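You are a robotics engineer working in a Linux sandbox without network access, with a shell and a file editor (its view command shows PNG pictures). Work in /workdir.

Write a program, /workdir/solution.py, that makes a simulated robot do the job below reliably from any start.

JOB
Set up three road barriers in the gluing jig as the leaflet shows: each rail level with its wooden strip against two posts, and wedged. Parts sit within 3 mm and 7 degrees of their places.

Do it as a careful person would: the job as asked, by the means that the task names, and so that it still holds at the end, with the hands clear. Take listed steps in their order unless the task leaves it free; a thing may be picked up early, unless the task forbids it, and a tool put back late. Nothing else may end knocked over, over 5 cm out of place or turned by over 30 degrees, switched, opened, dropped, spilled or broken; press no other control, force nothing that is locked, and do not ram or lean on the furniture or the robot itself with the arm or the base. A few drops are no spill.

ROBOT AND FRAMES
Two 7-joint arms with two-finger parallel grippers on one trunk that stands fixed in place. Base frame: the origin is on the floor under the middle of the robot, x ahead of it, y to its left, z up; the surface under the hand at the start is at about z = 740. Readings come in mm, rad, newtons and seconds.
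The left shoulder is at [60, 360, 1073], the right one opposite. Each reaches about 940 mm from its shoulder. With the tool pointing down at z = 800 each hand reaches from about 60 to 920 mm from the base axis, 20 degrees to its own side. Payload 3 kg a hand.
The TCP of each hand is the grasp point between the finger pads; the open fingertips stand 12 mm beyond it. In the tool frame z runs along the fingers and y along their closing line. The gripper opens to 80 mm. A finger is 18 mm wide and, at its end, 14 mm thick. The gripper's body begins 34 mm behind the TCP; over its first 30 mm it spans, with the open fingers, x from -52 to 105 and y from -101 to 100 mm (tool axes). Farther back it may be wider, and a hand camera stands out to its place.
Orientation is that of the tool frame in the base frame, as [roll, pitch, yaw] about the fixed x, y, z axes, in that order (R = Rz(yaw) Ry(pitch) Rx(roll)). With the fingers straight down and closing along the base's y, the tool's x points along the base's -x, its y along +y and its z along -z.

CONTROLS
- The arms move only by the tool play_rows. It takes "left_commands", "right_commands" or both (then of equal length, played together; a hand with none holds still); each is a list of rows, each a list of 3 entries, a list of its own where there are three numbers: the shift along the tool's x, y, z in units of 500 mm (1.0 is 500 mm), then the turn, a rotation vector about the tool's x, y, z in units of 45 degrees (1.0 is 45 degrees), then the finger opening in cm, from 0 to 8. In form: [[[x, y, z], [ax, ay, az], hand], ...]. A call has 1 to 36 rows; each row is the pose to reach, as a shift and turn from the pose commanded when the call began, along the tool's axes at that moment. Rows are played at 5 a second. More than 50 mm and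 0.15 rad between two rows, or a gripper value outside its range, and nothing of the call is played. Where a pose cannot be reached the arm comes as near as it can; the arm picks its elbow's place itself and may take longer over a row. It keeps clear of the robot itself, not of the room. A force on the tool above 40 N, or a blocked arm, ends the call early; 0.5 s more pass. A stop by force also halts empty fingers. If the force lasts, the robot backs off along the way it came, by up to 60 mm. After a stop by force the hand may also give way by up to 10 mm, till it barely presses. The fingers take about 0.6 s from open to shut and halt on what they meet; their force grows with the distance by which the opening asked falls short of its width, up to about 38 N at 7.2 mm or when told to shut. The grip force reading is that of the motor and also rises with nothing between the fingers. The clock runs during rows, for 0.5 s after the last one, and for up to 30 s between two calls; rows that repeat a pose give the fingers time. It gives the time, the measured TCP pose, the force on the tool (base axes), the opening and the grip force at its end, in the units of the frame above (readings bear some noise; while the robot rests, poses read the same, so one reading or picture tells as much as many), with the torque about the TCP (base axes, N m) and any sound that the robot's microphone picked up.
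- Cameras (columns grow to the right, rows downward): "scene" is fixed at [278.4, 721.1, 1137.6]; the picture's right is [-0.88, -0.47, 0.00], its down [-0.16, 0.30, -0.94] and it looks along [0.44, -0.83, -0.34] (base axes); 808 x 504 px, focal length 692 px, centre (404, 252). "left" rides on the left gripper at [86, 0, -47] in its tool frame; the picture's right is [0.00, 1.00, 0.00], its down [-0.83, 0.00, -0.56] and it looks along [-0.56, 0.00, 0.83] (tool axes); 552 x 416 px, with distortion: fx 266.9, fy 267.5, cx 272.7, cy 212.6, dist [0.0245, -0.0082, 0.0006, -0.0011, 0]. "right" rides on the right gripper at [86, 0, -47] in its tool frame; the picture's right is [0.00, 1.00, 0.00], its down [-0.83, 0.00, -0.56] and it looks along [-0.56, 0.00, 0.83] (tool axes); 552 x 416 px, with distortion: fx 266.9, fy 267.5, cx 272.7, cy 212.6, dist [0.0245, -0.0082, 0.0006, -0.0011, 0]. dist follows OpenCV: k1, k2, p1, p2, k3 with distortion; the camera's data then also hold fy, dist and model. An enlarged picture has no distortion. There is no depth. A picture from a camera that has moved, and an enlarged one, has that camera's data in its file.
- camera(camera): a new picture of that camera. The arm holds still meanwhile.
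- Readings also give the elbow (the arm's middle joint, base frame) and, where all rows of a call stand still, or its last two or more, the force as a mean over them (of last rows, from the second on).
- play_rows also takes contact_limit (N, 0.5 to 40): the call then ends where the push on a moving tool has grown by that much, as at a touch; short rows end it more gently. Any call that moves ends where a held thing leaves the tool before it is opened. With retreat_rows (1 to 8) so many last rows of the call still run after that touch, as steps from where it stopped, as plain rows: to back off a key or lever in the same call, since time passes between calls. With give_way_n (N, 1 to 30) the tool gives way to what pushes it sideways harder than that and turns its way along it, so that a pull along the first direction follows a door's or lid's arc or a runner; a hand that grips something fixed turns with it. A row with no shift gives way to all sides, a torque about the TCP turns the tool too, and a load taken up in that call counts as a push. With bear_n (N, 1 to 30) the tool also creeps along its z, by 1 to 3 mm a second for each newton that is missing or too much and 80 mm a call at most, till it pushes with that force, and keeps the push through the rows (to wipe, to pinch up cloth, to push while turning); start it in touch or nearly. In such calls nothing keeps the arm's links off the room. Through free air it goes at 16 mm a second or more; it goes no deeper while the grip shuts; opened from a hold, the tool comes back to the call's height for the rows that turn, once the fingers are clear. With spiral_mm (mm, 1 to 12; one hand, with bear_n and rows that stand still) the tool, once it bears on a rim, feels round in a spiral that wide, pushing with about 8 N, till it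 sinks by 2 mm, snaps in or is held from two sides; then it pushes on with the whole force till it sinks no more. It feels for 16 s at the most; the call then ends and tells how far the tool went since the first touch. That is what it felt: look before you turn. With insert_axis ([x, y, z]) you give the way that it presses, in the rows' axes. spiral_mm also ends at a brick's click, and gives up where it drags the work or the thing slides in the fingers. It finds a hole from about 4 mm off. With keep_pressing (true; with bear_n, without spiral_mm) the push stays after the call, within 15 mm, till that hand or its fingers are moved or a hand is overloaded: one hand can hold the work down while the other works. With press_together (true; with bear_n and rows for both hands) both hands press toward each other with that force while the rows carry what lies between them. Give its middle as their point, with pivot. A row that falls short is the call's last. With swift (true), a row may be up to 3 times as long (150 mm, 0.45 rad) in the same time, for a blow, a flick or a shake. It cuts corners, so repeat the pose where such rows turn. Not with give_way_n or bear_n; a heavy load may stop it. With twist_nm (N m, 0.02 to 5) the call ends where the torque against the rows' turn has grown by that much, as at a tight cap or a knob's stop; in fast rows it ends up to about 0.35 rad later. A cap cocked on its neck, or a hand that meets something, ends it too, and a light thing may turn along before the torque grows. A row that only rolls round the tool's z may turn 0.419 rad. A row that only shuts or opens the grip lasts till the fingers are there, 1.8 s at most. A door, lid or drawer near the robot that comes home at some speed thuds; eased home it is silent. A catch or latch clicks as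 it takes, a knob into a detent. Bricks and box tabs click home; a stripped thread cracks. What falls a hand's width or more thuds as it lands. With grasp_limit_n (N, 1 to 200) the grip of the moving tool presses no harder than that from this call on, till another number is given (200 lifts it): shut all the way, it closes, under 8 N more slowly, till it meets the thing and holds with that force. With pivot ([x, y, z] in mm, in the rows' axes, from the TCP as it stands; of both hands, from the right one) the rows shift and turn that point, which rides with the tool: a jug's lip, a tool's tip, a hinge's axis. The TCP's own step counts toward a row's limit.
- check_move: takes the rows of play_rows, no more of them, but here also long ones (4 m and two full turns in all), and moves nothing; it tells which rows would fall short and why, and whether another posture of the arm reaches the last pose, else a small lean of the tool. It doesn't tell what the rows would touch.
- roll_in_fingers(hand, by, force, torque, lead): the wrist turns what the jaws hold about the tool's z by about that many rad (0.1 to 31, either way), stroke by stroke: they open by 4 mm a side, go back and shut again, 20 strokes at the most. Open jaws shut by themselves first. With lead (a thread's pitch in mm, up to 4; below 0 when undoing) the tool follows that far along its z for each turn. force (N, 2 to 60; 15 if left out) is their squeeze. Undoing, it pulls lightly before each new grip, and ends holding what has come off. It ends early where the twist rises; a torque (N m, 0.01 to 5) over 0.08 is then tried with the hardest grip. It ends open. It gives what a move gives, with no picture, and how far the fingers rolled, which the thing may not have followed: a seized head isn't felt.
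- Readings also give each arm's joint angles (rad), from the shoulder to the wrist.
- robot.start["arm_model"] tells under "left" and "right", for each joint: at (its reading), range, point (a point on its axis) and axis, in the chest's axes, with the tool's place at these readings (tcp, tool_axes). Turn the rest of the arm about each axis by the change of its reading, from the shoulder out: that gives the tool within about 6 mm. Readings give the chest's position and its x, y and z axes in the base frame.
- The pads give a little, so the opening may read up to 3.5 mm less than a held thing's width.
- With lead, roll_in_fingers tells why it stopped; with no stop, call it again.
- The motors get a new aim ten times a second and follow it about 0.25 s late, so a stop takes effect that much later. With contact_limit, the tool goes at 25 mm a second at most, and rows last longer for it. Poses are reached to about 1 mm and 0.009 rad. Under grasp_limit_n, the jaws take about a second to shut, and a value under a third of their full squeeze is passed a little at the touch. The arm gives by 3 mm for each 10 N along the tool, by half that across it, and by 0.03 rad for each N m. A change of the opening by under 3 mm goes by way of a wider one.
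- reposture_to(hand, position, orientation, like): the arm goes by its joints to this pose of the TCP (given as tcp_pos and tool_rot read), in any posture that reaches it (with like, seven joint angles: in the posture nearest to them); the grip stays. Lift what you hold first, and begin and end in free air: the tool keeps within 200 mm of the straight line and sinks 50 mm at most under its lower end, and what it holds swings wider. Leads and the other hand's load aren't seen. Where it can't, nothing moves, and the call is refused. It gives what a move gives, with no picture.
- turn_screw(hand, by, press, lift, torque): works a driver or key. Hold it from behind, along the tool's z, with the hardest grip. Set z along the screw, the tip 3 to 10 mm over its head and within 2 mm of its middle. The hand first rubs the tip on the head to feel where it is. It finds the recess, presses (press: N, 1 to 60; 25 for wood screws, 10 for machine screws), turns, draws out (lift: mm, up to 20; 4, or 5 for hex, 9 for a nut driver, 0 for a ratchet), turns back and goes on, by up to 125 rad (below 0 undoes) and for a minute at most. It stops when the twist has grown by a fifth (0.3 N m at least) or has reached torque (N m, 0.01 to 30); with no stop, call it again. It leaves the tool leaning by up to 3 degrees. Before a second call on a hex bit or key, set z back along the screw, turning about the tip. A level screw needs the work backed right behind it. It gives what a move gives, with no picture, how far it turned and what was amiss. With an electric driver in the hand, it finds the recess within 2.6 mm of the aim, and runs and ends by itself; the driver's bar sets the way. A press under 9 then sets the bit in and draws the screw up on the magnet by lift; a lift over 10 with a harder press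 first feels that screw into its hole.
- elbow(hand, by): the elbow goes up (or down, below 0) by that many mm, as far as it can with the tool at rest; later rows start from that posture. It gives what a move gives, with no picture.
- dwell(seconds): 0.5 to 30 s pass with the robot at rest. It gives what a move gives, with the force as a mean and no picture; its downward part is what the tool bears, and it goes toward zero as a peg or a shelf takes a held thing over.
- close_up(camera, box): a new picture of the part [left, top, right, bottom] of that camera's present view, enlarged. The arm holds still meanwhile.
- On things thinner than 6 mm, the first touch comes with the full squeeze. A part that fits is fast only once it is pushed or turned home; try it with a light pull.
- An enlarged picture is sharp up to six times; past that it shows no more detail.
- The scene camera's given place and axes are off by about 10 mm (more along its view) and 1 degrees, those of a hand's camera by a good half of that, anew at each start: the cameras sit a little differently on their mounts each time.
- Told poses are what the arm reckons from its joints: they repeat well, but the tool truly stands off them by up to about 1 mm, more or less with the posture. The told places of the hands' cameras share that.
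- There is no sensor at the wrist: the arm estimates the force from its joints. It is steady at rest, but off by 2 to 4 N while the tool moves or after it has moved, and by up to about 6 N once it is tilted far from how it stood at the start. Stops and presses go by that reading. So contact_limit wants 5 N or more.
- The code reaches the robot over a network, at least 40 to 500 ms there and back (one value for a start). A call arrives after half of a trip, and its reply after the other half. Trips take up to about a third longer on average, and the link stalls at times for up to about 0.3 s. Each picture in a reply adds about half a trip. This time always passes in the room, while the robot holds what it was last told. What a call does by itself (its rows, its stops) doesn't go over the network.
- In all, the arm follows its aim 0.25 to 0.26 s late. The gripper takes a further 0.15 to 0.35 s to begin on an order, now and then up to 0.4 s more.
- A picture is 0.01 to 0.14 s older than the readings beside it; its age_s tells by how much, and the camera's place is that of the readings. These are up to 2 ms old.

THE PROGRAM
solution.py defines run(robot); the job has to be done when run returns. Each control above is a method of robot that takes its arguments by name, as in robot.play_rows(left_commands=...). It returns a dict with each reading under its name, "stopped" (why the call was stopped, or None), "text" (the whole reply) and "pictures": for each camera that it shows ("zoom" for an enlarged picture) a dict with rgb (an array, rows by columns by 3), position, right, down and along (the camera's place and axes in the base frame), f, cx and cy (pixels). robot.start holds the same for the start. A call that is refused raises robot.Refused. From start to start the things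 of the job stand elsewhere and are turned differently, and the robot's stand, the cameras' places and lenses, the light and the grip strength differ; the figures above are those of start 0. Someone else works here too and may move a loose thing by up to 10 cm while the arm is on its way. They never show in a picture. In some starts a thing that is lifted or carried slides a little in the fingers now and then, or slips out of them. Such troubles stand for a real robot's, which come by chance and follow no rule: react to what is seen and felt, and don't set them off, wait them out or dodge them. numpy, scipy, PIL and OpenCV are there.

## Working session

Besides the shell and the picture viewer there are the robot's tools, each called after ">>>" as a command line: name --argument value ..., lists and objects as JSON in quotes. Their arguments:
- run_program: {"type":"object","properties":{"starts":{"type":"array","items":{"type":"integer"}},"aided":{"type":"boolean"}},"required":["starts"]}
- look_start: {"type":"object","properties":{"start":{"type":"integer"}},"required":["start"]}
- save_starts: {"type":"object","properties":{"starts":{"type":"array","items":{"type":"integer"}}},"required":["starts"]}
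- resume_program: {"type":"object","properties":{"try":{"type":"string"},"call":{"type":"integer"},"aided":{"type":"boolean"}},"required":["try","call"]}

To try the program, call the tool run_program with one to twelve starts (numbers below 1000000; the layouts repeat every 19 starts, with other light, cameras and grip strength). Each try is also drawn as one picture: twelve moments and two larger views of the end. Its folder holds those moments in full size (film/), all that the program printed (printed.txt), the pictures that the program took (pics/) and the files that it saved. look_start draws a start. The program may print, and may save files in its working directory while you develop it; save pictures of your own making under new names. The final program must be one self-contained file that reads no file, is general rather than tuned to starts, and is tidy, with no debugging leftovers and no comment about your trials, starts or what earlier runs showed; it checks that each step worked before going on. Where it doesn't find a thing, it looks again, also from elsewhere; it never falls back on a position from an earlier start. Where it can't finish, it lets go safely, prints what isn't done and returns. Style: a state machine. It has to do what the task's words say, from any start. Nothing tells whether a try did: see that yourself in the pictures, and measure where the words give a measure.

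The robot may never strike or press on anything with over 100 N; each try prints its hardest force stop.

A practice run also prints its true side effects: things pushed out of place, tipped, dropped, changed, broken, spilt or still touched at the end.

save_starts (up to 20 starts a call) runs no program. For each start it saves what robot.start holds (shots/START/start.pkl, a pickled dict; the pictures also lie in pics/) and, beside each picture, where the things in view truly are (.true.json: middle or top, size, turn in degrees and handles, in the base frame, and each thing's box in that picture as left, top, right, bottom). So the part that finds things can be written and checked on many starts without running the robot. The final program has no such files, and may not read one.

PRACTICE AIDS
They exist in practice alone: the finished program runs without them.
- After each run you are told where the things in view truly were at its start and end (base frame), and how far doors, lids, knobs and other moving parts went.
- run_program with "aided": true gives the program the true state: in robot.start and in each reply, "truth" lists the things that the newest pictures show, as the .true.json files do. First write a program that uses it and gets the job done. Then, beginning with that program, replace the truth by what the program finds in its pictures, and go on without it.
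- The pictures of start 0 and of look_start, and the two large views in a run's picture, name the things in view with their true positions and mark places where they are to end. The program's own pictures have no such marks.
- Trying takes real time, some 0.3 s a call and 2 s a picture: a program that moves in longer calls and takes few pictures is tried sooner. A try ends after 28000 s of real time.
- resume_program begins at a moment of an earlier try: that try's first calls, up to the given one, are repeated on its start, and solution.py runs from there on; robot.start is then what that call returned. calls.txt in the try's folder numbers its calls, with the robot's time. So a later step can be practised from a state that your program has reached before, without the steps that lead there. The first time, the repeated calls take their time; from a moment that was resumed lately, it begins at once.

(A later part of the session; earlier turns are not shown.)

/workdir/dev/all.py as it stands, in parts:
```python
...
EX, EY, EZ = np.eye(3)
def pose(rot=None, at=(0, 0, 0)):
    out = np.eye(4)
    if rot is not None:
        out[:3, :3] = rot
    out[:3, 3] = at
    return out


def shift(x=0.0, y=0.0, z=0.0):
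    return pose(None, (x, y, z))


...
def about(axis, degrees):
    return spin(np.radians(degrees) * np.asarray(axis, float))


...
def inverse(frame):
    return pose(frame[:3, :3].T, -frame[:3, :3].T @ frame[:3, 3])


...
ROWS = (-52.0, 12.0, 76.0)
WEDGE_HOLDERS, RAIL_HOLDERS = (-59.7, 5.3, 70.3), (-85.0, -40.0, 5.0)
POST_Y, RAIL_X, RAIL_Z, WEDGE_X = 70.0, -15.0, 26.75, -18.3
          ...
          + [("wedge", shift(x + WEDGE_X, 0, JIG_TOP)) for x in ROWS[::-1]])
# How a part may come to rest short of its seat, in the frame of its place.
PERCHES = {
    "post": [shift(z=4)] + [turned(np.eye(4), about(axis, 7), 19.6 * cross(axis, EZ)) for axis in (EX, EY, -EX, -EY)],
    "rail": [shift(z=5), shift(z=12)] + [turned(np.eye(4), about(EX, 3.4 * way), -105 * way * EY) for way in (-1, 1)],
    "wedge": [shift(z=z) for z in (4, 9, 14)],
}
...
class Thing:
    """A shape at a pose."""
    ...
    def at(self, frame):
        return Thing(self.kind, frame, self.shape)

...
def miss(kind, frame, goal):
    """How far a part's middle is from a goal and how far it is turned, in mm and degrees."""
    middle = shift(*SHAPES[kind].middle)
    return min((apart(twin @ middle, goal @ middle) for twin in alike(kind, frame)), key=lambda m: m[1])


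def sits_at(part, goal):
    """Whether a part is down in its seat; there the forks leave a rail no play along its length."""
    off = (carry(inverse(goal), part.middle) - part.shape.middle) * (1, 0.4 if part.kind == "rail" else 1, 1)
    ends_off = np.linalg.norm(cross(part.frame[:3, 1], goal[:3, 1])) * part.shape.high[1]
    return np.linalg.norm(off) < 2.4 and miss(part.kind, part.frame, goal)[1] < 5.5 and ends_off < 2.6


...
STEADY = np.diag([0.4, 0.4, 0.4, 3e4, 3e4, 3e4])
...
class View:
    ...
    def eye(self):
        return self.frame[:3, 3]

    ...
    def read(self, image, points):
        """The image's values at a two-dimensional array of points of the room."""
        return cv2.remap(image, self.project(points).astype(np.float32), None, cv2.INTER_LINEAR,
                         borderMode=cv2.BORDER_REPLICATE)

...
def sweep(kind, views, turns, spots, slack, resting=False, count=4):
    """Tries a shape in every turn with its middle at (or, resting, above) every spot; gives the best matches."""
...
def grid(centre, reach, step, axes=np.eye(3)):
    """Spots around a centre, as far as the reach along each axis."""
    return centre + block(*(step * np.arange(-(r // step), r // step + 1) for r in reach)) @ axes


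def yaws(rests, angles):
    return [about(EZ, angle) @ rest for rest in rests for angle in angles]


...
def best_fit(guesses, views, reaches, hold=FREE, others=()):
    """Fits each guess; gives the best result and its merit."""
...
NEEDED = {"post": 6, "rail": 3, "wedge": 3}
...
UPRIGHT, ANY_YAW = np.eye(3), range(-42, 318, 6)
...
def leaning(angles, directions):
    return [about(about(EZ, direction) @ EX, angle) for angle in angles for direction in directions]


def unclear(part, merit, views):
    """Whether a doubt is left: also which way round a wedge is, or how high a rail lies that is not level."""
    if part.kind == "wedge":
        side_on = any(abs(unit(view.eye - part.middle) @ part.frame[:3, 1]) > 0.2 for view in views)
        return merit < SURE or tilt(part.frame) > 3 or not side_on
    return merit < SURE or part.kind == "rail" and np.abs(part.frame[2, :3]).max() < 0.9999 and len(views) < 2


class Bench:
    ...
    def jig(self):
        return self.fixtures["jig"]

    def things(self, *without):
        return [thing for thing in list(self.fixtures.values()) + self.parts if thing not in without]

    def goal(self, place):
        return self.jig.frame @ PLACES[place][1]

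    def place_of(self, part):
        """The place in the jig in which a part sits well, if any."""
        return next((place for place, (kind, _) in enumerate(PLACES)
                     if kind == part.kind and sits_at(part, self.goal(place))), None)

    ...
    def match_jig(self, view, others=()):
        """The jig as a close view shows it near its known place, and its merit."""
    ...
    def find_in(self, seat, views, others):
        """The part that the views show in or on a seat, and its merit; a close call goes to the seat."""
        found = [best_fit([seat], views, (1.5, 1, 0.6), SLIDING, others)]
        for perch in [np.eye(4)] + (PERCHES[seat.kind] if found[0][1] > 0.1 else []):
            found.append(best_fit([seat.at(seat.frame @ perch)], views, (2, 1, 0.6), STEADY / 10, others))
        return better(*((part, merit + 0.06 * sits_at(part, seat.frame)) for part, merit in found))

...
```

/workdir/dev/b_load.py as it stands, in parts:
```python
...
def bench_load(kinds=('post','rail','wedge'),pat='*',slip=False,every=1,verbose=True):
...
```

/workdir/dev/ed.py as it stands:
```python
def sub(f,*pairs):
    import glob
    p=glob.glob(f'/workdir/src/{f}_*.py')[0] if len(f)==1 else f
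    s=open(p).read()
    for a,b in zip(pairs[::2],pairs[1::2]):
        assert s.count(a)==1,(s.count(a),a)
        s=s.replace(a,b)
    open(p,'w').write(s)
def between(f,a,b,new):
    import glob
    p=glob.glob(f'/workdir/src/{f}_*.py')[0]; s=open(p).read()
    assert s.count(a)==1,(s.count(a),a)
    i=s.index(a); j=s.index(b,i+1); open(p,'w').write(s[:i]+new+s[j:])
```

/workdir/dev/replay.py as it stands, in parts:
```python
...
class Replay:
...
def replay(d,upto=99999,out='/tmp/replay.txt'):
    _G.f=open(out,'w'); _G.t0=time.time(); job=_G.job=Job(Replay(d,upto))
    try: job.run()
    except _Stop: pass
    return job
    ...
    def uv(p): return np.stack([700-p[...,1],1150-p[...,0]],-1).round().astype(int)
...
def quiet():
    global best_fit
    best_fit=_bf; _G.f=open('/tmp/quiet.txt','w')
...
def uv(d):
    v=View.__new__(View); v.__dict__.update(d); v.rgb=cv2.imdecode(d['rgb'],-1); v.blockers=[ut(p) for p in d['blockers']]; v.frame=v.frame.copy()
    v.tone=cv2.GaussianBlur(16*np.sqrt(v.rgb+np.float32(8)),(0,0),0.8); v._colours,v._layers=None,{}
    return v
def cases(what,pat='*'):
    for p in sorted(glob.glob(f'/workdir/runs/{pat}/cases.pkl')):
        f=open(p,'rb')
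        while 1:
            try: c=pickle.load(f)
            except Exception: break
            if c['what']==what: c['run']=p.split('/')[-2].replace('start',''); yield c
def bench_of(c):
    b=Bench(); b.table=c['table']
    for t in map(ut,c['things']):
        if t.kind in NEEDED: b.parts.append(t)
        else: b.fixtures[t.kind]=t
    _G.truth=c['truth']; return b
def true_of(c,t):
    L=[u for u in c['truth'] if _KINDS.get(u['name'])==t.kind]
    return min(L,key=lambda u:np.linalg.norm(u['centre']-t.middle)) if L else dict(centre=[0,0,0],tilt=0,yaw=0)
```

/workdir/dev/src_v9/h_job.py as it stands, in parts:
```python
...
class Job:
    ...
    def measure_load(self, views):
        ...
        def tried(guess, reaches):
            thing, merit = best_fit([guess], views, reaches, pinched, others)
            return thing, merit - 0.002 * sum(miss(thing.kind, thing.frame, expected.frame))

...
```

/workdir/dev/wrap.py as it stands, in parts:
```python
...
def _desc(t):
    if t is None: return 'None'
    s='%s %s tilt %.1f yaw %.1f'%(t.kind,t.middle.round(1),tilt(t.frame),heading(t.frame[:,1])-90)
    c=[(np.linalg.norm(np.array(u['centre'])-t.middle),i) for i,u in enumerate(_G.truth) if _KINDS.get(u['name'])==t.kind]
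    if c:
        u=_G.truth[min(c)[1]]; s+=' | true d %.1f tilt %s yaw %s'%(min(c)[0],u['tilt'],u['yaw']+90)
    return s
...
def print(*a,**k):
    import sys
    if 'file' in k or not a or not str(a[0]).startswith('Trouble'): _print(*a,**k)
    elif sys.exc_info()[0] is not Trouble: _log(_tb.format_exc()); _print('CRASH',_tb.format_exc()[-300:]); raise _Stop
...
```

View /tmp/m.png

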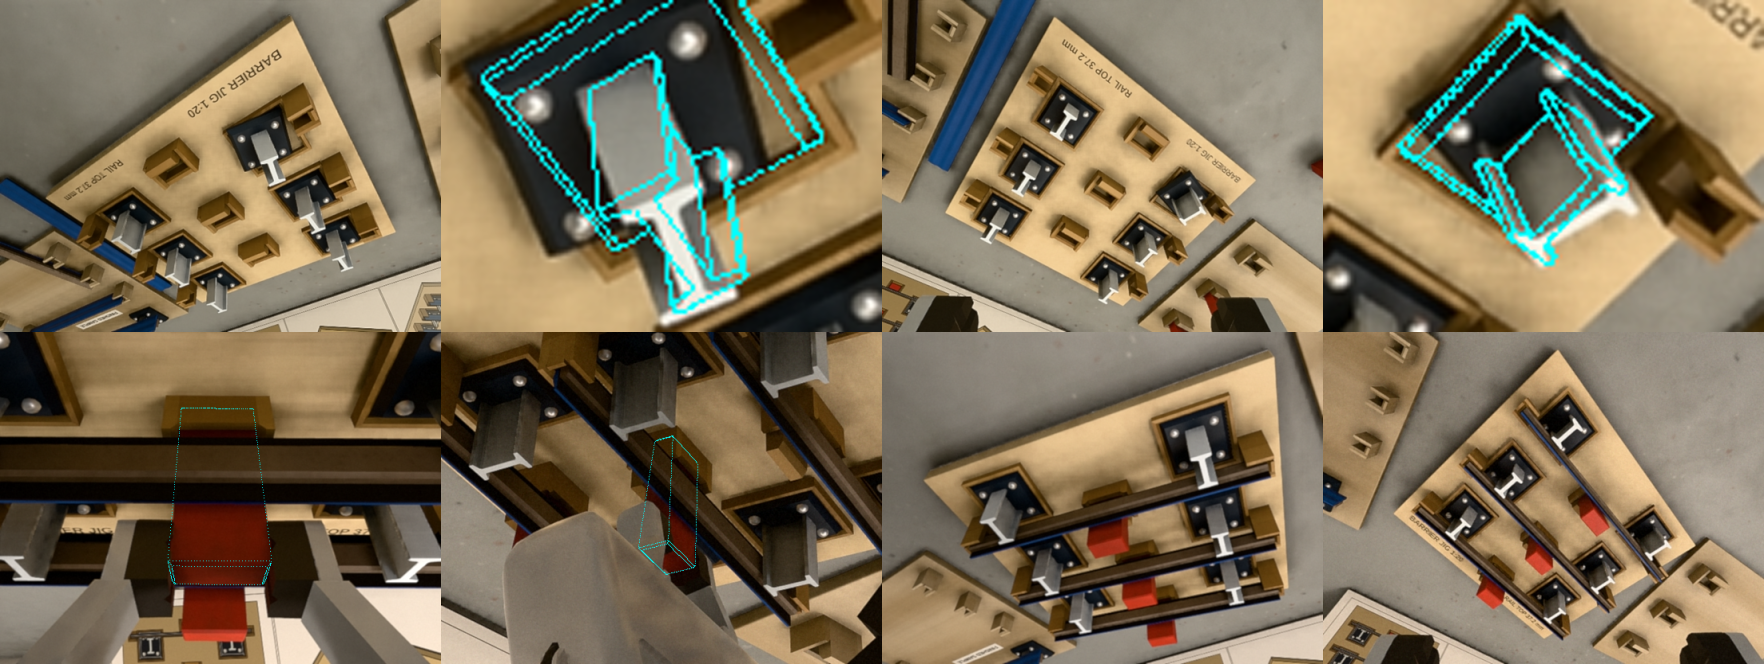

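```bash
cd /workdir; export OMP_NUM_THREADS=1; cat > dev/b_seat.py <<'E'
"""seat check: b_seat.py pattern stride ; true seats must pass, displaced seats must not"""
exec(open('/workdir/dev/replay.py').read()); quiet()
pat,stride=sys.argv[1],int(sys.argv[2]); rng=np.random.default_rng(1); prev=None; k=0; pos=[]; neg=[]; t0=time.time()
for c in cases('look_over_jig',pat):
    two=prev and prev['run']==c['run'] and prev['views'][0]['hand']=='left' and c['views'][0]['hand']=='right' and c['n']-prev['n']<25
    p,prev=prev,c
    if not two or not c['truth']: continue
    b=bench_of(c); seated=[t for t in b.parts if b.place_of(t) is not None]
    if not seated: continue
    views=None
    for t in seated:
        k+=1
        if k%stride: continue
        if views is None:
            views=[uv(p['views'][0]),uv(c['views'][0])]
            for v in views: v.frame=b.jig.frame@inverse(b.match_jig(v)[0].frame)@v.frame
        place=b.place_of(t); seat=Thing(t.kind,b.goal(place)); u=true_of(c,seat); d=np.linalg.norm(u['centre']-seat.middle)
        if d>3 and d<30: 
            r,m=b.find_in(seat,views,b.things(t)); print('REAL',c['run'],c['n'],'%.2f'%m,sits_at(r,seat.frame),_desc(r)); continue
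        r,m=b.find_in(seat,views,b.things(t)); pos.append((t.kind,m,sits_at(r,seat.frame)))
        if m<.66 or not pos[-1][2]: print('POS',c['run'],c['n'],place,'%.2f'%m,pos[-1][2],_desc(r))
        if t.kind=='post':
            R=about(about(EZ,rng.uniform(0,360))@EX,rng.uniform(7,14))@about(EZ,rng.uniform(-15,15)); s=np.r_[rng.uniform(-4,4,2),rng.uniform(2,5)]
        elif t.kind=='rail':
            R=about(EY,rng.uniform(-12,12))@about(EX,rng.uniform(-2,2)); s=np.r_[rng.uniform(-2,2),rng.uniform(-5,5),rng.uniform(3.5,12)]
        else:
            R=about(EY,rng.uniform(-8,8))@about(EX,rng.uniform(-5,5)); s=np.r_[rng.uniform(-2,2,2),rng.uniform(3.5,12)]
        mid=shift(*seat.shape.middle); fake=seat.at(seat.frame@mid@inverse(pose(R,s))@inverse(mid))
        r,m=b.find_in(fake,views,b.things(t)); neg.append((t.kind,m,sits_at(r,fake.frame),max(miss(t.kind,r.frame,seat.frame))))
        if neg[-1][2] and m>.45: print('NEG',c['run'],c['n'],place,t.kind,'%.2f'%m,np.round(miss(t.kind,fake.frame,seat.frame),1))
for kind in NEEDED:
    P=[x for x in pos if x[0]==kind]; N=[x for x in neg if x[0]==kind]
    if P: print(kind,len(P),'pos min/5%%/med %.2f %.2f %.2f'%tuple(np.percentile([x[1] for x in P],(0,5,50))),'unseated',sum(not x[2] for x in P),'| neg passed >.45',sum(x[2] and x[1]>.45 for x in N),'>.55',sum(x[2] and x[1]>.55 for x in N),'pose found',sum(x[3]<2.5 for x in N))
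print('%.0f s'%(time.time()-t0))
E
(timeout 560 python3 dev/b_seat.py '024_*' 2 > /tmp/o1.txt 2>&1 &  timeout 560 python3 dev/b_seat.py '025_*' 3 > /tmp/o2.txt 2>&1; wait); tail -25 /tmp/o1.txt | cut -c1-160; tail -30 /tmp/o2.txt | cut -c1-160
```

```text
NEG 024_33 327 3 post 0.56 [ 3.1 12.9]
NEG 024_33 363 3 post 0.47 [ 6.3 13.3]
NEG 024_33 399 2 post 0.54 [2.6 7.9]
NEG 024_33 452 4 post 0.50 [ 4.1 13.7]
NEG 024_33 532 1 post 0.58 [ 6.5 16.4]
NEG 024_33 532 3 post 0.55 [ 5.6 17.4]
NEG 024_34 380 1 post 0.45 [ 3.2 19.5]
NEG 024_34 380 5 post 0.48 [ 5.7 18.2]
NEG 024_34 421 1 post 0.62 [ 4.6 16.4]
NEG 024_34 421 3 post 0.57 [ 4.  11.2]
NEG 024_34 461 0 post 0.58 [ 5.2 10. ]
NEG 024_34 461 4 post 0.48 [ 5.8 10.1]
NEG 024_34 523 0 post 0.51 [ 5.  10.8]
NEG 024_34 670 3 post 0.53 [ 5.4 13.6]
NEG 024_35 360 1 post 0.50 [ 4.8 14.1]
NEG 024_35 360 3 post 0.48 [ 5.9 15.5]
NEG 024_35 401 2 post 0.61 [ 4.9 18.6]
NEG 024_35 457 2 post 0.50 [ 4.6 17.6]
NEG 024_35 457 4 post 0.48 [ 3.5 13.8]
NEG 024_35 553 3 post 0.55 [ 3.4 14.6]
NEG 024_35 553 5 post 0.46 [ 5.1 14.3]
post 113 pos min/5%/med 0.67 0.73 0.80 unseated 0 | neg passed >.45 46 >.55 19 pose found 0
rail 28 pos min/5%/med 0.76 0.79 0.85 unseated 0 | neg passed >.45 1 >.55 1 pose found 3
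wedge 14 pos min/5%/med 0.85 0.86 0.89 unseated 0 | neg passed >.45 0 >.55 0 pose found 3
167 s
NEG 025_41 1103 5 post 0.46 [ 4.7 15. ]
NEG 025_41 1138 0 post 0.48 [ 4.4 11.1]
NEG 025_41 1138 3 post 0.59 [ 5.2 18. ]
NEG 025_41 1173 4 post 0.50 [ 5.1 14.7]
NEG 025_41 1446 3 post 0.56 [4.4 7.8]
NEG 025_41 1516 2 post 0.57 [ 5.1 15.2]
NEG 025_42 336 3 post 0.51 [4.6 9.5]
NEG 025_42 375 0 post 0.50 [ 5.  13.2]
NEG 025_42 411 5 post 0.47 [ 2.8 14.3]
NEG 025_42 467 3 post 0.53 [ 2.7 14.5]
NEG 025_42 560 0 post 0.49 [ 5.2 11.7]
NEG 025_42 560 3 post 0.53 [ 4.8 14.7]
NEG 025_44 402 2 post 0.51 [ 2.8 15.9]
NEG 025_44 539 0 post 0.59 [ 4.8 12.6]
NEG 025_44 539 3 post 0.55 [ 4.6 14. ]
NEG 025_44 539 6 rail 0.75 [ 6.8 10.9]
NEG 025_51 413 0 post 0.49 [ 4.1 14. ]
NEG 025_51 413 3 post 0.50 [ 5.8 17. ]
NEG 025_51 602 0 post 0.47 [ 4.8 13.6]
NEG 025_51 690 4 post 0.45 [ 5.9 15.5]
REAL 025_55 419 0.53 True post [ 707.9 -100.8  777.9] tilt 0.2 yaw 0.1 | true d 2.5 tilt 10 yaw -14.0
REAL 025_55 459 0.49 True post [ 709.  -101.2  776. ] tilt 0.0 yaw 0.1 | true d 4.5 tilt 10 yaw -14.0
REAL 025_55 587 0.49 True post [ 709.7 -101.1  776.4] tilt 0.1 yaw 0.2 | true d 4.3 tilt 8 yaw -1.0
REAL 025_55 632 0.49 True post [ 709.6 -101.1  776. ] tilt 0.1 yaw 0.1 | true d 4.4 tilt 8 yaw -1.0
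NEG 025_55 695 4 post 0.45 [ 3.1 11.1]
NEG 025_55 896 0 post 0.50 [ 4.7 14.3]
post 192 pos min/5%/med 0.69 0.72 0.79 unseated 0 | neg passed >.45 55 >.55 19 pose found 2
rail 71 pos min/5%/med 0.69 0.71 0.82 unseated 0 | neg passed >.45 7 >.55 7 pose found 14
wedge 34 pos min/5%/med 0.86 0.86 0.89 unseated 0 | neg passed >.45 0 >.55 0 pose found 11
352 s
```

```bash
cd /workdir; export OMP_NUM_THREADS=1; python3 - <<'E'
exec(open('dev/ed.py').read())
between('b','# How a part may come to rest short of its seat','HOLDERS = (','')
sub('f','''def unclear(part, merit, views):''','''# How a part may be turned that has come to rest short of its seat, in the frame of its place.
ASKEW = {"post": yaws([UPRIGHT] + leaning([10], range(0, 360, 45)), range(-16, 17, 8)),
         "rail": [about(EX, slope) @ about(EY, roll) for slope in np.arange(-4, 4.1, 0.8) for roll in (-10, 0, 10)],
         "wedge": [UPRIGHT] + leaning([7], range(0, 360, 45))}


def unclear(part, merit, views):''',
'''        for perch in [np.eye(4)] + (PERCHES[seat.kind] if found[0][1] > 0.1 else []):
            found.append(best_fit([seat.at(seat.frame @ perch)], views, (2, 1, 0.6), STEADY / 10, others))
''','''        if found[0][1] > 0.1:
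            turns = [seat.frame[:3, :3] @ turn for turn in ASKEW[seat.kind]]
            guesses = [seat] + sweep(seat.kind, views, turns, grid(seat.middle + 6 * EZ, (6, 6, 8), 2.0), 1.2)
            found += [best_fit([guess], views, (2, 1, 0.6), STEADY / 100, others) for guess in guesses]
''')
E
(timeout 570 python3 dev/b_seat.py '024_*' 2 > /tmp/o1.txt 2>&1 &  timeout 570 python3 dev/b_seat.py '025_start[235]*' 4 > /tmp/o2.txt 2>&1; wait); tail -25 /tmp/o1.txt | cut -c1-160; tail -30 /tmp/o2.txt | cut -c1-160
```

```text
NEG 024_24 569 1 post 0.63 [4.7 9.1]
post 113 pos min/5%/med 0.68 0.72 0.80 unseated 0 | neg passed >.45 1 >.55 1 pose found 66
rail 28 pos min/5%/med 0.80 0.80 0.88 unseated 0 | neg passed >.45 0 >.55 0 pose found 19
wedge 14 pos min/5%/med 0.85 0.86 0.89 unseated 0 | neg passed >.45 0 >.55 0 pose found 12
266 s
NEG 025_27 362 1 post 0.65 [ 5.6 10. ]
REAL 025_55 537 0.83 False post [ 706.8 -102.6  780.2] tilt 9.6 yaw -13.6 | true d 0.7 tilt 10 yaw -14.0
REAL 025_55 587 0.74 False post [ 708.9 -105.2  778.8] tilt 8.6 yaw -1.2 | true d 0.8 tilt 8 yaw -1.0
post 79 pos min/5%/med 0.72 0.74 0.80 unseated 0 | neg passed >.45 1 >.55 1 pose found 48
rail 29 pos min/5%/med 0.70 0.71 0.86 unseated 0 | neg passed >.45 0 >.55 0 pose found 24
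wedge 9 pos min/5%/med 0.88 0.88 0.90 unseated 0 | neg passed >.45 0 >.55 0 pose found 8
220 s
```

```bash
cd /workdir; grep -hE 'recognise rail' runs/02[12345]_start*/log.txt | sed -E 's/ +/ /g; s/\[ /[/g' | awk '{for(i=1;i<=NF;i++) if($i=="d") d=$(i+1); for(i=1;i<=NF;i++) if($i ~ /\]:$/) m=$(i+1); if(d>25 && m>0.4) print}' | cut -c1-150 | head -40; grep -hE 'END rail' runs/022_start*/log.txt | grep None | sed -E 's/ +/ /g' | cut -c1-150
```

```text
103 87 recognise rail at [736. -147. 753.]: 0.53 rail [787.6 -153. 754.3] tilt 8.5 yaw -88.2 | true d 122.8 tilt 90 yaw 89.0
104 90 recognise rail at [749. -370. 753.]: 0.71 rail [749.2 -265.3 765.4] tilt 0.0 yaw -0.0 | true d 39.8 tilt 0 yaw 0.0
115 104 recognise rail at [788. -152. 754.]: 0.46 rail [760.1 -134.3 761.6] tilt 90.0 yaw 89.8 | true d 101.0 tilt 90 yaw 89.0
121 101 recognise rail at [625. -231. 752.]: 0.72 rail [643.8 -229.6 751.8] tilt 57.7 yaw 74.9 | true d 175.9 tilt 0 yaw 0.0
128 109 recognise rail at [644. -230. 751.]: 0.59 rail [637.8 -226.6 750.9] tilt 55.3 yaw 74.1 | true d 179.3 tilt 0 yaw 0.0
113 102 recognise rail at [660. -249. 754.]: 0.70 rail [690. -241.8 753.9] tilt 55.7 yaw -269.7 | true d 122.3 tilt 9 yaw 177.0
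116 110 recognise rail at [551. -396. 754.]: 0.76 rail [563.9 -427. 745.7] tilt 87.5 yaw -138.4 | true d 40.4 tilt 93 yaw 42.0
121 116 recognise rail at [690. -242. 753.]: 0.56 rail [683.5 -238.3 753.3] tilt 50.7 yaw -269.6 | true d 125.9 tilt 9 yaw 177.0
111 205 recognise rail at [583. -247. 752.]: 0.58 rail [638.3 -250. 751.6] tilt 2.5 yaw -89.2 | true d 185.4 tilt 0 yaw -3.0
122 227 recognise rail at [638. -249. 752.]: 0.45 rail [633.3 -247.8 748.2] tilt 20.6 yaw -90.1 | true d 188.1 tilt 0 yaw -3.0
138 255 recognise rail at [657. 9. 752.]: 0.69 rail [636.5 13.9 751.7] tilt 3.8 yaw 89.2 | true d 447.8 tilt 0 yaw -3.0
421 866 recognise rail at [600. -248. 752.]: 0.75 rail [635.8 -241.4 752.5] tilt 64.8 yaw -268.7 | true d 125.4 tilt 0 yaw 0.0
446 946 recognise rail at [614. -249. 752.]: 0.54 rail [637.5 -242.2 754.3] tilt 100.9 yaw -92.3 | true d 125.7 tilt 0 yaw 0.0
451 962 recognise rail at [638. -242. 754.]: 0.48 rail [604.3 -235.8 761.1] tilt 90.0 yaw -90.3 | true d 122.5 tilt 0 yaw 0.0
461 981 recognise rail at [654. 9. 752.]: 0.68 rail [636.8 13.5 751.4] tilt 3.3 yaw 89.1 | true d 137.5 tilt 0 yaw 0.0
102 172 recognise rail at [659. -149. 753.]: 0.71 rail [689.2 -138.8 748.4] tilt 67.0 yaw 88.8 | true d 167.0 tilt 0 yaw 0.0
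115 202 recognise rail at [689. -139. 748.]: 0.42 rail [661.3 -135.5 761.5] tilt 90.0 yaw -90.2 | true d 169.9 tilt 0 yaw 0.0
107 163 recognise rail at [666. -148. 752.]: 0.72 rail [687.9 -151.1 750.5] tilt 10.2 yaw -89.1 | true d 142.0 tilt 0 yaw -2.0
117 182 recognise rail at [688. -150. 751.]: 0.56 rail [685.5 -137.1 752.5] tilt 48.2 yaw 89.6 | true d 155.9 tilt 0 yaw -2.0
486 910 recognise rail at [298. -226. 752.]: 0.72 rail [296.2 -266.7 743.4] tilt 90.0 yaw -179.9 | true d 196.5 tilt 90 yaw 59.0
113 169 recognise rail at [661. -248. 753.]: 0.68 rail [690. -239.3 749.3] tilt 56.7 yaw 89.6 | true d 125.0 tilt 9 yaw 177.0
120 197 recognise rail at [690. -240. 749.]: 0.41 rail [683.3 -238. 750.3] tilt 56.0 yaw 88.4 | true d 126.4 tilt 9 yaw 177.0
221 399 recognise rail at [712. 341. 753.]: 0.49 rail [662.6 387.9 744. ] tilt 90.0 yaw 62.5 | true d 752.5 tilt 9 yaw 177.0
122 299 recognise rail at [543. -330. 753.]: 0.84 rail [590.2 -361.3 752. ] tilt 90.0 yaw -115.0 | true d 37.0 tilt 92 yaw 65.0
671 1501 recognise rail at [660. -213. 752.]: 0.80 rail [653.4 -209.7 768.2] tilt 4.9 yaw -195.8 | true d 99.5 tilt 180 yaw -15.0
773 1702 recognise rail at [661. -210. 752.]: 0.87 rail [651.3 -240.8 750.5] tilt 5.6 yaw -195.3 | true d 133.5 tilt 180 yaw -15.0
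1138 2290 recognise rail at [712. -125. 752.]: 0.84 rail [695.6 -89.6 771. ] tilt 4.2 yaw -195.8 | true d 33.9 tilt 180 yaw -15.0
1246 2457 recognise rail at [661. -211. 752.]: 0.79 rail [653.3 -210.6 768.7] tilt 3.0 yaw -195.5 | true d 100.5 tilt 180 yaw -15.0
1407 2740 recognise rail at [711. -124. 752.]: 0.87 rail [693.7 -89.4 772.3] tilt 1.8 yaw -196.0 | true d 33.3 tilt 179 yaw -15.0
1506 2918 recognise rail at [661. -208. 752.]: 0.79 rail [653.7 -207.5 769.8] tilt 2.9 yaw -195.6 | true d 96.2 tilt 180 yaw -15.0
620 1247 END rail board [ 643. -260.4 754.1] tilt 0.0 yaw -0.4 | true d 1.4 tilt 0 yaw 0.0 None
594 1291 END rail board [ 651.1 -123.2 754.1] tilt 0.0 yaw -0.0 | true d 312.2 tilt 0 yaw -4.0 None
602 1336 END rail board [ 690.1 -305.1 754.5] tilt 0.0 yaw -0.2 | true d 0.6 tilt 0 yaw 0.0 None
782 1631 END rail board [ 694.5 -291.3 753.9] tilt 0.0 yaw -2.4 | true d 0.8 tilt 0 yaw -2.0 None
782 1631 END rail [ 296.2 -266.7 743.4] tilt 90.0 yaw -179.9 | true d 196.5 tilt 90 yaw 59.0 None
658 1388 END rail board [ 687.3 -410.1 754.5] tilt 0.0 yaw 6.0 | true d 1.4 tilt 0 yaw 6.0 None
619 1148 END rail board [ 789.5 -455.3 754. ] tilt 0.0 yaw -0.0 None
```

```bash
cd /workdir; cat dev/b_load.py; for d in runs/02[1-5]_start*; do echo -n "$d $(grep -c ' load ' $d/log.txt) "; done; echo; grep -E ' load [12] ' runs/02[1-5]_start*/log.txt | sed -E 's/ +/ /g; s/\[ /[/g; s/runs.//; s/.log.txt//' | awk '{d=0; for(i=1;i<=NF;i++) if($i=="d") d=$(i+1); if(d>2.6) print}' | cut -c1-150
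```

```text
exec(open('/workdir/dev/replay.py').read()); quiet()
import collections
def offset(c,b):
    J=[u for u in c['truth'] if u['name']=='gluing jig']
    return np.r_[b.jig.frame[:2,3]-J[0]['centre'][:2],b.table-740] if J else np.zeros(3)
def bench_load(kinds=('post','rail','wedge'),pat='*',slip=False,every=1,verbose=True):
    R=collections.defaultdict(list); rng=np.random.default_rng(1); t0=time.time()
    for i,c in enumerate(cases('load',pat)):
        r=rng.uniform(-1,1,3)
        if c['load'][0] not in kinds or i%every or not c['truth']: continue
        job=Job.__new__(Job); job.bench=b=bench_of(c); job.load=ut(c['load']); V=[uv(v) for v in c['views']]
        if len(V)==2 and job.register(V[1],[job.load.at(V[0].tool@job.load.frame)]) is None: print('unregistered',c['run'],c['n'])
        if slip and len(V)==2 and job.load.at(V[0].tool@job.load.frame).bottom<b.table+(22 if job.load.kind!='rail' else 45): continue
        if slip: job.load.frame=pose(about(EY,14*r[0]),(8*r[1],0,8*r[2]))@job.load.frame
        try: s=job.measure_load(V)
        except Trouble: print('TROUBLE',c['run'],c['n']); continue
        u=true_of(c,s); C=carry(s.frame,s.shape.corners); e=s.middle-offset(c,b)-u['centre']; t=tilt(s.frame)
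        dt=min(abs(t-u['tilt']),abs(180-t-u['tilt'])); m=judge(s,V,b.things())[0]
        R[s.kind,len(V)].append((*e,np.linalg.norm(e),dt,m))
        if verbose and(np.linalg.norm(e)>2.5 or dt>3): print('  ',c['run'],c['n'],s.kind,len(V),e.round(1),round(dt,1),round(m,2))
    for k,v in sorted(R.items()):
        v=np.array(v); print(k,len(v),'bias',np.median(v[:,:3],0),'d med %.2f p90 %.2f'%tuple(np.percentile(v[:,3],[50,90])),'bad',int(((v[:,3]>2.5)|(v[:,4]>3)).sum()),'tilt p90 %.1f'%np.percentile(v[:,4],90),'merit min %.2f med %.2f'%(v[:,5].min(),np.median(v[:,5])))
    print('s',round(time.time()-t0))
def marks(v,t,reach,others=(),half=90):
    """enlarged crop with model points (cyan) and found edges (yellow)"""
    e=Edges(t,v,1.2/v.scale(t.middle)); e.keep(v.open_to(e.points,others)); off,st=e.search(reach)
    c=np.clip(v.project(t.middle).round().astype(int),(half,half*3//4),v.size-(half,half*3//4)); k=276/half
    im=crop(v,v.rgb,t.middle,half)
    for p,q,s,w in zip(v.project(e.points),v.project(e.points+off[:,None]*e.across),st,e.weights):
        a,b=(tuple(((x-c+(half,half*3//4)+.5)*k).round().astype(int).tolist()) for x in (p,q))
        if w>.1:
            cv2.circle(im,a,1,(0,255,255),-1)
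            if s>3: cv2.line(im,a,b,(255,255,0))
    return im
def err(c,b,s):
    u=true_of(c,s); C=carry(s.frame,s.shape.corners); e=s.middle-u['centre']; t=tilt(s.frame)
    return e,min(abs(t-u['tilt']),abs(180-t-u['tilt']))
def bench_recheck(kinds=('post','rail','wedge'),pat='*',verbose=True):
    """each part's state is carried from one case to the next"""
    R=collections.defaultdict(list); t0=time.time(); state={}
    for c in cases('recheck',pat):
        b=bench_of(c); p=b.things()[c['index']]
        if p.kind not in kinds or not c['truth']: continue
        v=uv(c['views'][0]); p.views=[uv(d) for d in c['old']]
        key=c['old'] and c['old'][-1]['rgb'].tobytes()[-200:]
        if key and key in state: p.frame,p.views,p.doubtful=state.pop(key)
        elif key: p.frame=b.refit(p,p.views,(2,1,.6),b.things(p))[0].frame
        ok=b.update(p,v); state[c['views'][0]['rgb'].tobytes()[-200:]]=p.frame,p.views,p.doubtful
        m,sh=judge(p,[v],b.things(p)); e,dt=err(c,b,p); d=np.linalg.norm(e)
        if sh<.3 or d>30 and ok and m>.7: continue
        if ok: R[p.kind,bool(np.linalg.norm(v.eye-p.middle)<200)].append((*e,d,dt,m))
        if verbose and(not ok or d>3 or dt>3.5 or p.doubtful or m<.55): print('  ',c['run'],c['n'],p.kind,ok,'doubt' if p.doubtful else '',len(p.views),e.round(1),'tilt',round(tilt(p.frame)),round(dt,1),round(m,2))
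    for k,v in sorted(R.items()):
        v=np.array(v); print(k,len(v),'bias',np.median(v[:,:3],0),'d med %.2f p90 %.2f'%tuple(np.percentile(v[:,3],[50,90])),'bad',int(((v[:,3]>3)|(v[:,4]>3.5)).sum()),'merit min %.2f med %.2f'%(v[:,5].min(),np.median(v[:,5])))
    print('s',round(time.time()-t0))
runs/021_start11 47 runs/021_start12 42 runs/021_start17 46 runs/021_start18 42 runs/022_start13 28 runs/022_start14 38 runs/022_start15 26 runs/022_start16 26 runs/022_start18 40 runs/022_start36 44 runs/023_start13  runs/024_start20 40 runs/024_start21 43 runs/024_start24 38 runs/024_start26 38 runs/024_start32 15 runs/024_start33 38 runs/024_start34 44 runs/024_start35 38 runs/025_start27 38 runs/025_start28 40 runs/025_start29 40 runs/025_start30 42 runs/025_start31 65 runs/025_start37 44 runs/025_start38 42 runs/025_start41 37 runs/025_start42 38 runs/025_start44 38 runs/025_start51 42 runs/025_start55 52 
021_start11:193 194 load 2 0.83 post [822.4 -90.9 851.3] tilt 0.2 yaw -180.2 | true d 2.9 tilt 0 yaw 0.0
021_start11:196 199 load 2 0.85 post [823.8 -90.2 787.7] tilt 0.0 yaw -180.1 | true d 3.4 tilt 0 yaw 0.0
021_start11:199 204 load 2 0.79 post [825.5 -91.1 776.8] tilt 0.0 yaw -180.3 | true d 3.7 tilt 0 yaw 0.0
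021_start17:198 213 load 2 0.85 post [821.1 -241.1 852.6] tilt 0.4 yaw -180.0 | true d 5.0 tilt 0 yaw 0.0
021_start17:201 221 load 2 0.81 post [827.2 -240.4 787.2] tilt 0.3 yaw -179.9 | true d 5.1 tilt 1 yaw 0.0
021_start17:204 228 load 2 0.83 post [826.5 -240.3 776.6] tilt 0.0 yaw -180.0 | true d 5.6 tilt 1 yaw 0.0
021_start17:232 278 load 2 0.81 post [823.2 -100.5 850.9] tilt 0.3 yaw -180.4 | true d 4.9 tilt 0 yaw 179.0
021_start17:235 288 load 2 0.79 post [827.9 -100.4 787. ] tilt 0.1 yaw -180.1 | true d 4.2 tilt 0 yaw 180.0
021_start17:238 296 load 2 0.74 post [828.1 -100.3 776.4] tilt 0.5 yaw -180.3 | true d 4.9 tilt 0 yaw 180.0
021_start17:271 348 load 2 0.85 post [764.7 -239.6 786.6] tilt 0.2 yaw -180.5 | true d 2.7 tilt 0 yaw 179.0
021_start17:295 382 load 2 0.75 post [763.3 -100.3 851. ] tilt 0.3 yaw -0.4 | true d 2.9 tilt 0 yaw -1.0
021_start17:298 390 load 2 0.74 post [765.5 -100.5 786.6] tilt 0.3 yaw -0.2 | true d 2.7 tilt 0 yaw 0.0
021_start18:272 343 load 2 0.79 post [765.5 -191. 852.8] tilt 0.6 yaw -180.7 | true d 3.0 tilt 0 yaw 0.0
021_start18:275 350 load 2 0.83 post [765.9 -191.2 788.5] tilt 0.0 yaw -179.8 | true d 2.8 tilt 1 yaw 0.0
021_start18:299 392 load 2 0.81 post [766.9 -51.1 788.3] tilt 0.1 yaw -179.9 | true d 2.7 tilt 0 yaw 0.0
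021_start18:349 479 load 2 0.83 post [702.9 -51.2 788.6] tilt 0.3 yaw -0.3 | true d 2.7 tilt 0 yaw 0.0
021_start18:435 612 load 2 0.74 rail [751.3 -118.2 786.8] tilt 0.2 yaw 0.0 | true d 3.3 tilt 1 yaw 0.0
021_start18:467 668 load 2 0.68 rail [685.8 -118.9 806.8] tilt 0.4 yaw -0.1 | true d 3.1 tilt 2 yaw 0.0
021_start18:472 678 load 2 0.70 rail [687.8 -119. 786.5] tilt 0.1 yaw -0.1 | true d 3.3 tilt 1 yaw 0.0
021_start18:521 758 load 2 0.92 rail [622.6 -119.9 806.2] tilt 0.4 yaw -0.1 | true d 2.8 tilt 179 yaw 180.0
021_start18:590 859 load 2 0.73 wedge [677. -120.7 784.8] tilt 0.2 yaw -0.5 | true d 2.8 tilt 6 yaw 180.0
024_start21:333 545 load 2 0.74 rail [752.3 -56.7 784.9] tilt 0.5 yaw -0.5 | true d 13.4 tilt 1 yaw 0.0
024_start21:381 646 load 2 0.73 rail [688.5 -66.5 784.5] tilt 0.8 yaw -0.7 | true d 3.8 tilt 1 yaw 0.0
025_start31:556 1276 load 2 0.74 wedge [690.7 -118.1 793. ] tilt 18.0 yaw -195.1 | true d 10.7 tilt 0 yaw 165.0
025_start31:559 1284 load 2 0.79 wedge [686.3 -116.1 818.9] tilt 0.3 yaw -195.1 | true d 5.0 tilt 0 yaw 165.0
025_start31:562 1292 load 2 0.79 wedge [687.4 -116.8 808.7] tilt 0.0 yaw -194.8 | true d 3.7 tilt 0 yaw 165.0
025_start31:569 1306 load 2 0.79 wedge [689.8 -117.9 793.3] tilt 14.7 yaw -195.3 | true d 11.0 tilt 0 yaw 164.0
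025_start37:437 1183 load 2 0.86 rail [751.8 -116.3 784. ] tilt 0.3 yaw -0.5 | true d 3.8 tilt 0 yaw 0.0
025_start38:453 1205 load 1 0.92 rail [467.6 64.2 898.3] tilt 45.1 yaw 0.4 | true d 4.2 tilt 135 yaw 182.0
025_start38:476 1271 load 2 0.81 rail [674.4 -123.1 783.7] tilt 1.1 yaw 0.6 | true d 3.4 tilt 179 yaw 180.0
025_start44:345 807 load 2 0.72 rail [752.6 -66. 784.5] tilt 0.3 yaw -0.3 | true d 3.4 tilt 0 yaw 0.0
025_start55:549 1401 load 1 0.95 rail [464.4 -6.8 893.5] tilt 44.7 yaw 2.2 | true d 9.8 tilt 136 yaw 182.0
025_start55:554 1415 load 2 0.85 rail [464.7 -12.3 893.4] tilt 44.0 yaw 2.8 | true d 15.4 tilt 135 yaw 183.0grep: runs/023_start13/log.txt: No such file or directory
```

```bash
cd /workdir; export OMP_NUM_THREADS=1; rm -rf /tmp/srcB; cp -r src /tmp/srcB; sed -i 's/merit - 0.002 \* sum(miss(thing.kind, thing.frame, expected.frame))/merit - 0.15 * np.tanh(sum(miss(thing.kind, thing.frame, expected.frame)) \/ 25)/' /tmp/srcB/h_job.py; grep -n tanh /tmp/srcB/h_job.py; cat > /tmp/t5.py <<'E'
exec(open('/workdir/dev/b_load.py').read())
bench_load(('wedge',),'025_start31')
bench_load(('wedge',),'021_start12')
bench_load(('post','rail','wedge'),'025_start[34]*',False,2)
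print('slip')
bench_load(('post','rail','wedge'),'025_start[34]*',True,2)
E
(timeout 570 python3 /tmp/t5.py > /tmp/o1.txt 2>&1 &  SRC=/tmp/srcB timeout 570 python3 /tmp/t5.py > /tmp/o2.txt 2>&1; wait); cut -c1-150 /tmp/o1.txt; echo ======; cut -c1-150 /tmp/o2.txt
```

```text
188:            return thing, merit - 0.15 * np.tanh(sum(miss(thing.kind, thing.frame, expected.frame)) / 25)
   025_31 556 wedge 2 [ 3.4 -1.6  9.6] 18.0 0.74
   025_31 559 wedge 2 [0.  0.3 4.5] 0.3 0.79
   025_31 562 wedge 2 [ 0.1 -0.4  3.3] 0.0 0.79
   025_31 569 wedge 2 [ 3.5 -1.5  9.8] 14.7 0.78
('wedge', 2) 32 bias [ 0.18 -0.52  0.26] d med 0.77 p90 3.12 bad 4 tilt p90 0.7 merit min 0.64 med 0.90
s 14
('wedge', 2) 9 bias [ 0.1  -0.22  0.38] d med 0.52 p90 0.90 bad 0 tilt p90 0.8 merit min 0.76 med 0.90
s 3
   025_31 556 wedge 2 [ 3.4 -1.6  9.6] 18.0 0.74
   025_31 562 wedge 2 [ 0.1 -0.4  3.3] 0.0 0.79
   025_44 345 rail 2 [ 0.3 13.8  0.5] 0.2 0.77
('post', 2) 67 bias [-0.02  0.01  0.35] d med 0.72 p90 1.17 bad 0 tilt p90 0.8 merit min 0.69 med 0.80
('rail', 1) 5 bias [-0.77  0.55  0.93] d med 1.49 p90 1.68 bad 0 tilt p90 1.4 merit min 0.84 med 0.87
('rail', 2) 36 bias [0.17 0.05 0.37] d med 0.72 p90 1.51 bad 1 tilt p90 1.0 merit min 0.77 med 0.86
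('wedge', 2) 45 bias [ 0.08 -0.18  0.36] d med 0.66 p90 1.11 bad 2 tilt p90 0.7 merit min 0.64 med 0.89
s 102
slip
   025_30 323 post 2 [-0.6  0.   1.2] 3.8 0.67
   025_31 469 rail 1 [ 2.1 -1.5 -1.2] 1.7 0.87
   025_31 550 wedge 2 [ 0.3 -0.8 -0.2] 3.4 0.81
   025_31 562 wedge 2 [ 5.6 -1.9 11.8] 20.6 0.65
   025_31 604 wedge 2 [ 0.3 -0.4  4.8] 0.5 0.78
   025_37 697 wedge 2 [ 0.2 -0.5 -6.5] 1.3 0.79
   025_41 524 wedge 2 [-1.2 -0.2 -0.7] 4.1 0.63
   025_42 426 rail 1 [-7.  -6.8  5.9] 0.0 0.81
   025_44 415 rail 1 [-3.   1.3  2. ] 0.0 0.81
('post', 2) 43 bias [-0.18 -0.    0.61] d med 0.78 p90 1.20 bad 1 tilt p90 1.3 merit min 0.67 med 0.80
('rail', 1) 5 bias [-0.4   1.2   0.77] d med 2.80 p90 8.33 bad 3 tilt p90 1.5 merit min 0.81 med 0.83
('rail', 2) 25 bias [-0.03 -0.11  0.45] d med 0.75 p90 1.43 bad 0 tilt p90 0.8 merit min 0.77 med 0.87
('wedge', 2) 31 bias [ 0.08 -0.2   0.34] d med 0.73 p90 1.39 bad 5 tilt p90 2.6 merit min 0.63 med 0.87
s 165
======
   025_31 559 wedge 2 [0.  0.3 4.5] 0.3 0.79
   025_31 562 wedge 2 [ 0.1 -0.4  3.3] 0.0 0.79
   025_31 569 wedge 2 [ 3.5 -1.5  9.8] 14.7 0.78
('wedge', 2) 32 bias [ 0.15 -0.52  0.24] d med 0.75 p90 1.48 bad 3 tilt p90 0.7 merit min 0.64 med 0.90
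s 14
('wedge', 2) 9 bias [ 0.1  -0.22  0.38] d med 0.52 p90 0.90 bad 0 tilt p90 0.8 merit min 0.76 med 0.90
s 3
   025_31 562 wedge 2 [ 0.1 -0.4  3.3] 0.0 0.79
   025_44 345 rail 2 [ 0.3 13.8  0.5] 0.2 0.77
('post', 2) 67 bias [-0.02  0.01  0.35] d med 0.72 p90 1.17 bad 0 tilt p90 0.8 merit min 0.69 med 0.80
('rail', 1) 5 bias [-0.77  0.55  0.93] d med 1.49 p90 1.68 bad 0 tilt p90 1.4 merit min 0.84 med 0.87
('rail', 2) 36 bias [0.17 0.08 0.37] d med 0.71 p90 1.51 bad 1 tilt p90 1.0 merit min 0.77 med 0.86
('wedge', 2) 45 bias [-0.1  -0.18  0.36] d med 0.66 p90 1.02 bad 1 tilt p90 0.7 merit min 0.64 med 0.89
s 100
slip
   025_30 323 post 2 [-0.6  0.   1.2] 3.8 0.67
   025_31 469 rail 1 [ 2.1 -1.5 -1.2] 1.7 0.87
   025_31 550 wedge 2 [ 0.3 -0.8 -0.2] 3.4 0.81
   025_31 562 wedge 2 [ 5.6 -1.9 11.8] 20.6 0.65
   025_31 604 wedge 2 [ 0.3 -0.4  4.8] 0.5 0.78
   025_37 697 wedge 2 [ 0.2 -0.5 -6.5] 1.3 0.79
   025_38 402 rail 1 [-9.3  1.1  7.8] 0.8 0.77
   025_41 524 wedge 2 [-1.2 -0.2 -0.7] 4.1 0.63
   025_42 426 rail 1 [-7.  -6.8  5.9] 0.0 0.81
   025_44 415 rail 1 [-3.   1.3  2. ] 0.0 0.81
('post', 2) 43 bias [-0.18 -0.    0.61] d med 0.78 p90 1.20 bad 1 tilt p90 1.3 merit min 0.67 med 0.80
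('rail', 1) 5 bias [-2.98  1.11  1.98] d med 3.81 p90 11.88 bad 4 tilt p90 1.5 merit min 0.77 med 0.81
('rail', 2) 25 bias [-0.03 -0.11  0.45] d med 0.75 p90 1.43 bad 0 tilt p90 0.8 merit min 0.77 med 0.87
('wedge', 2) 31 bias [ 0.08 -0.2   0.34] d med 0.73 p90 1.39 bad 5 tilt p90 2.6 merit min 0.63 med 0.87
s 166
```

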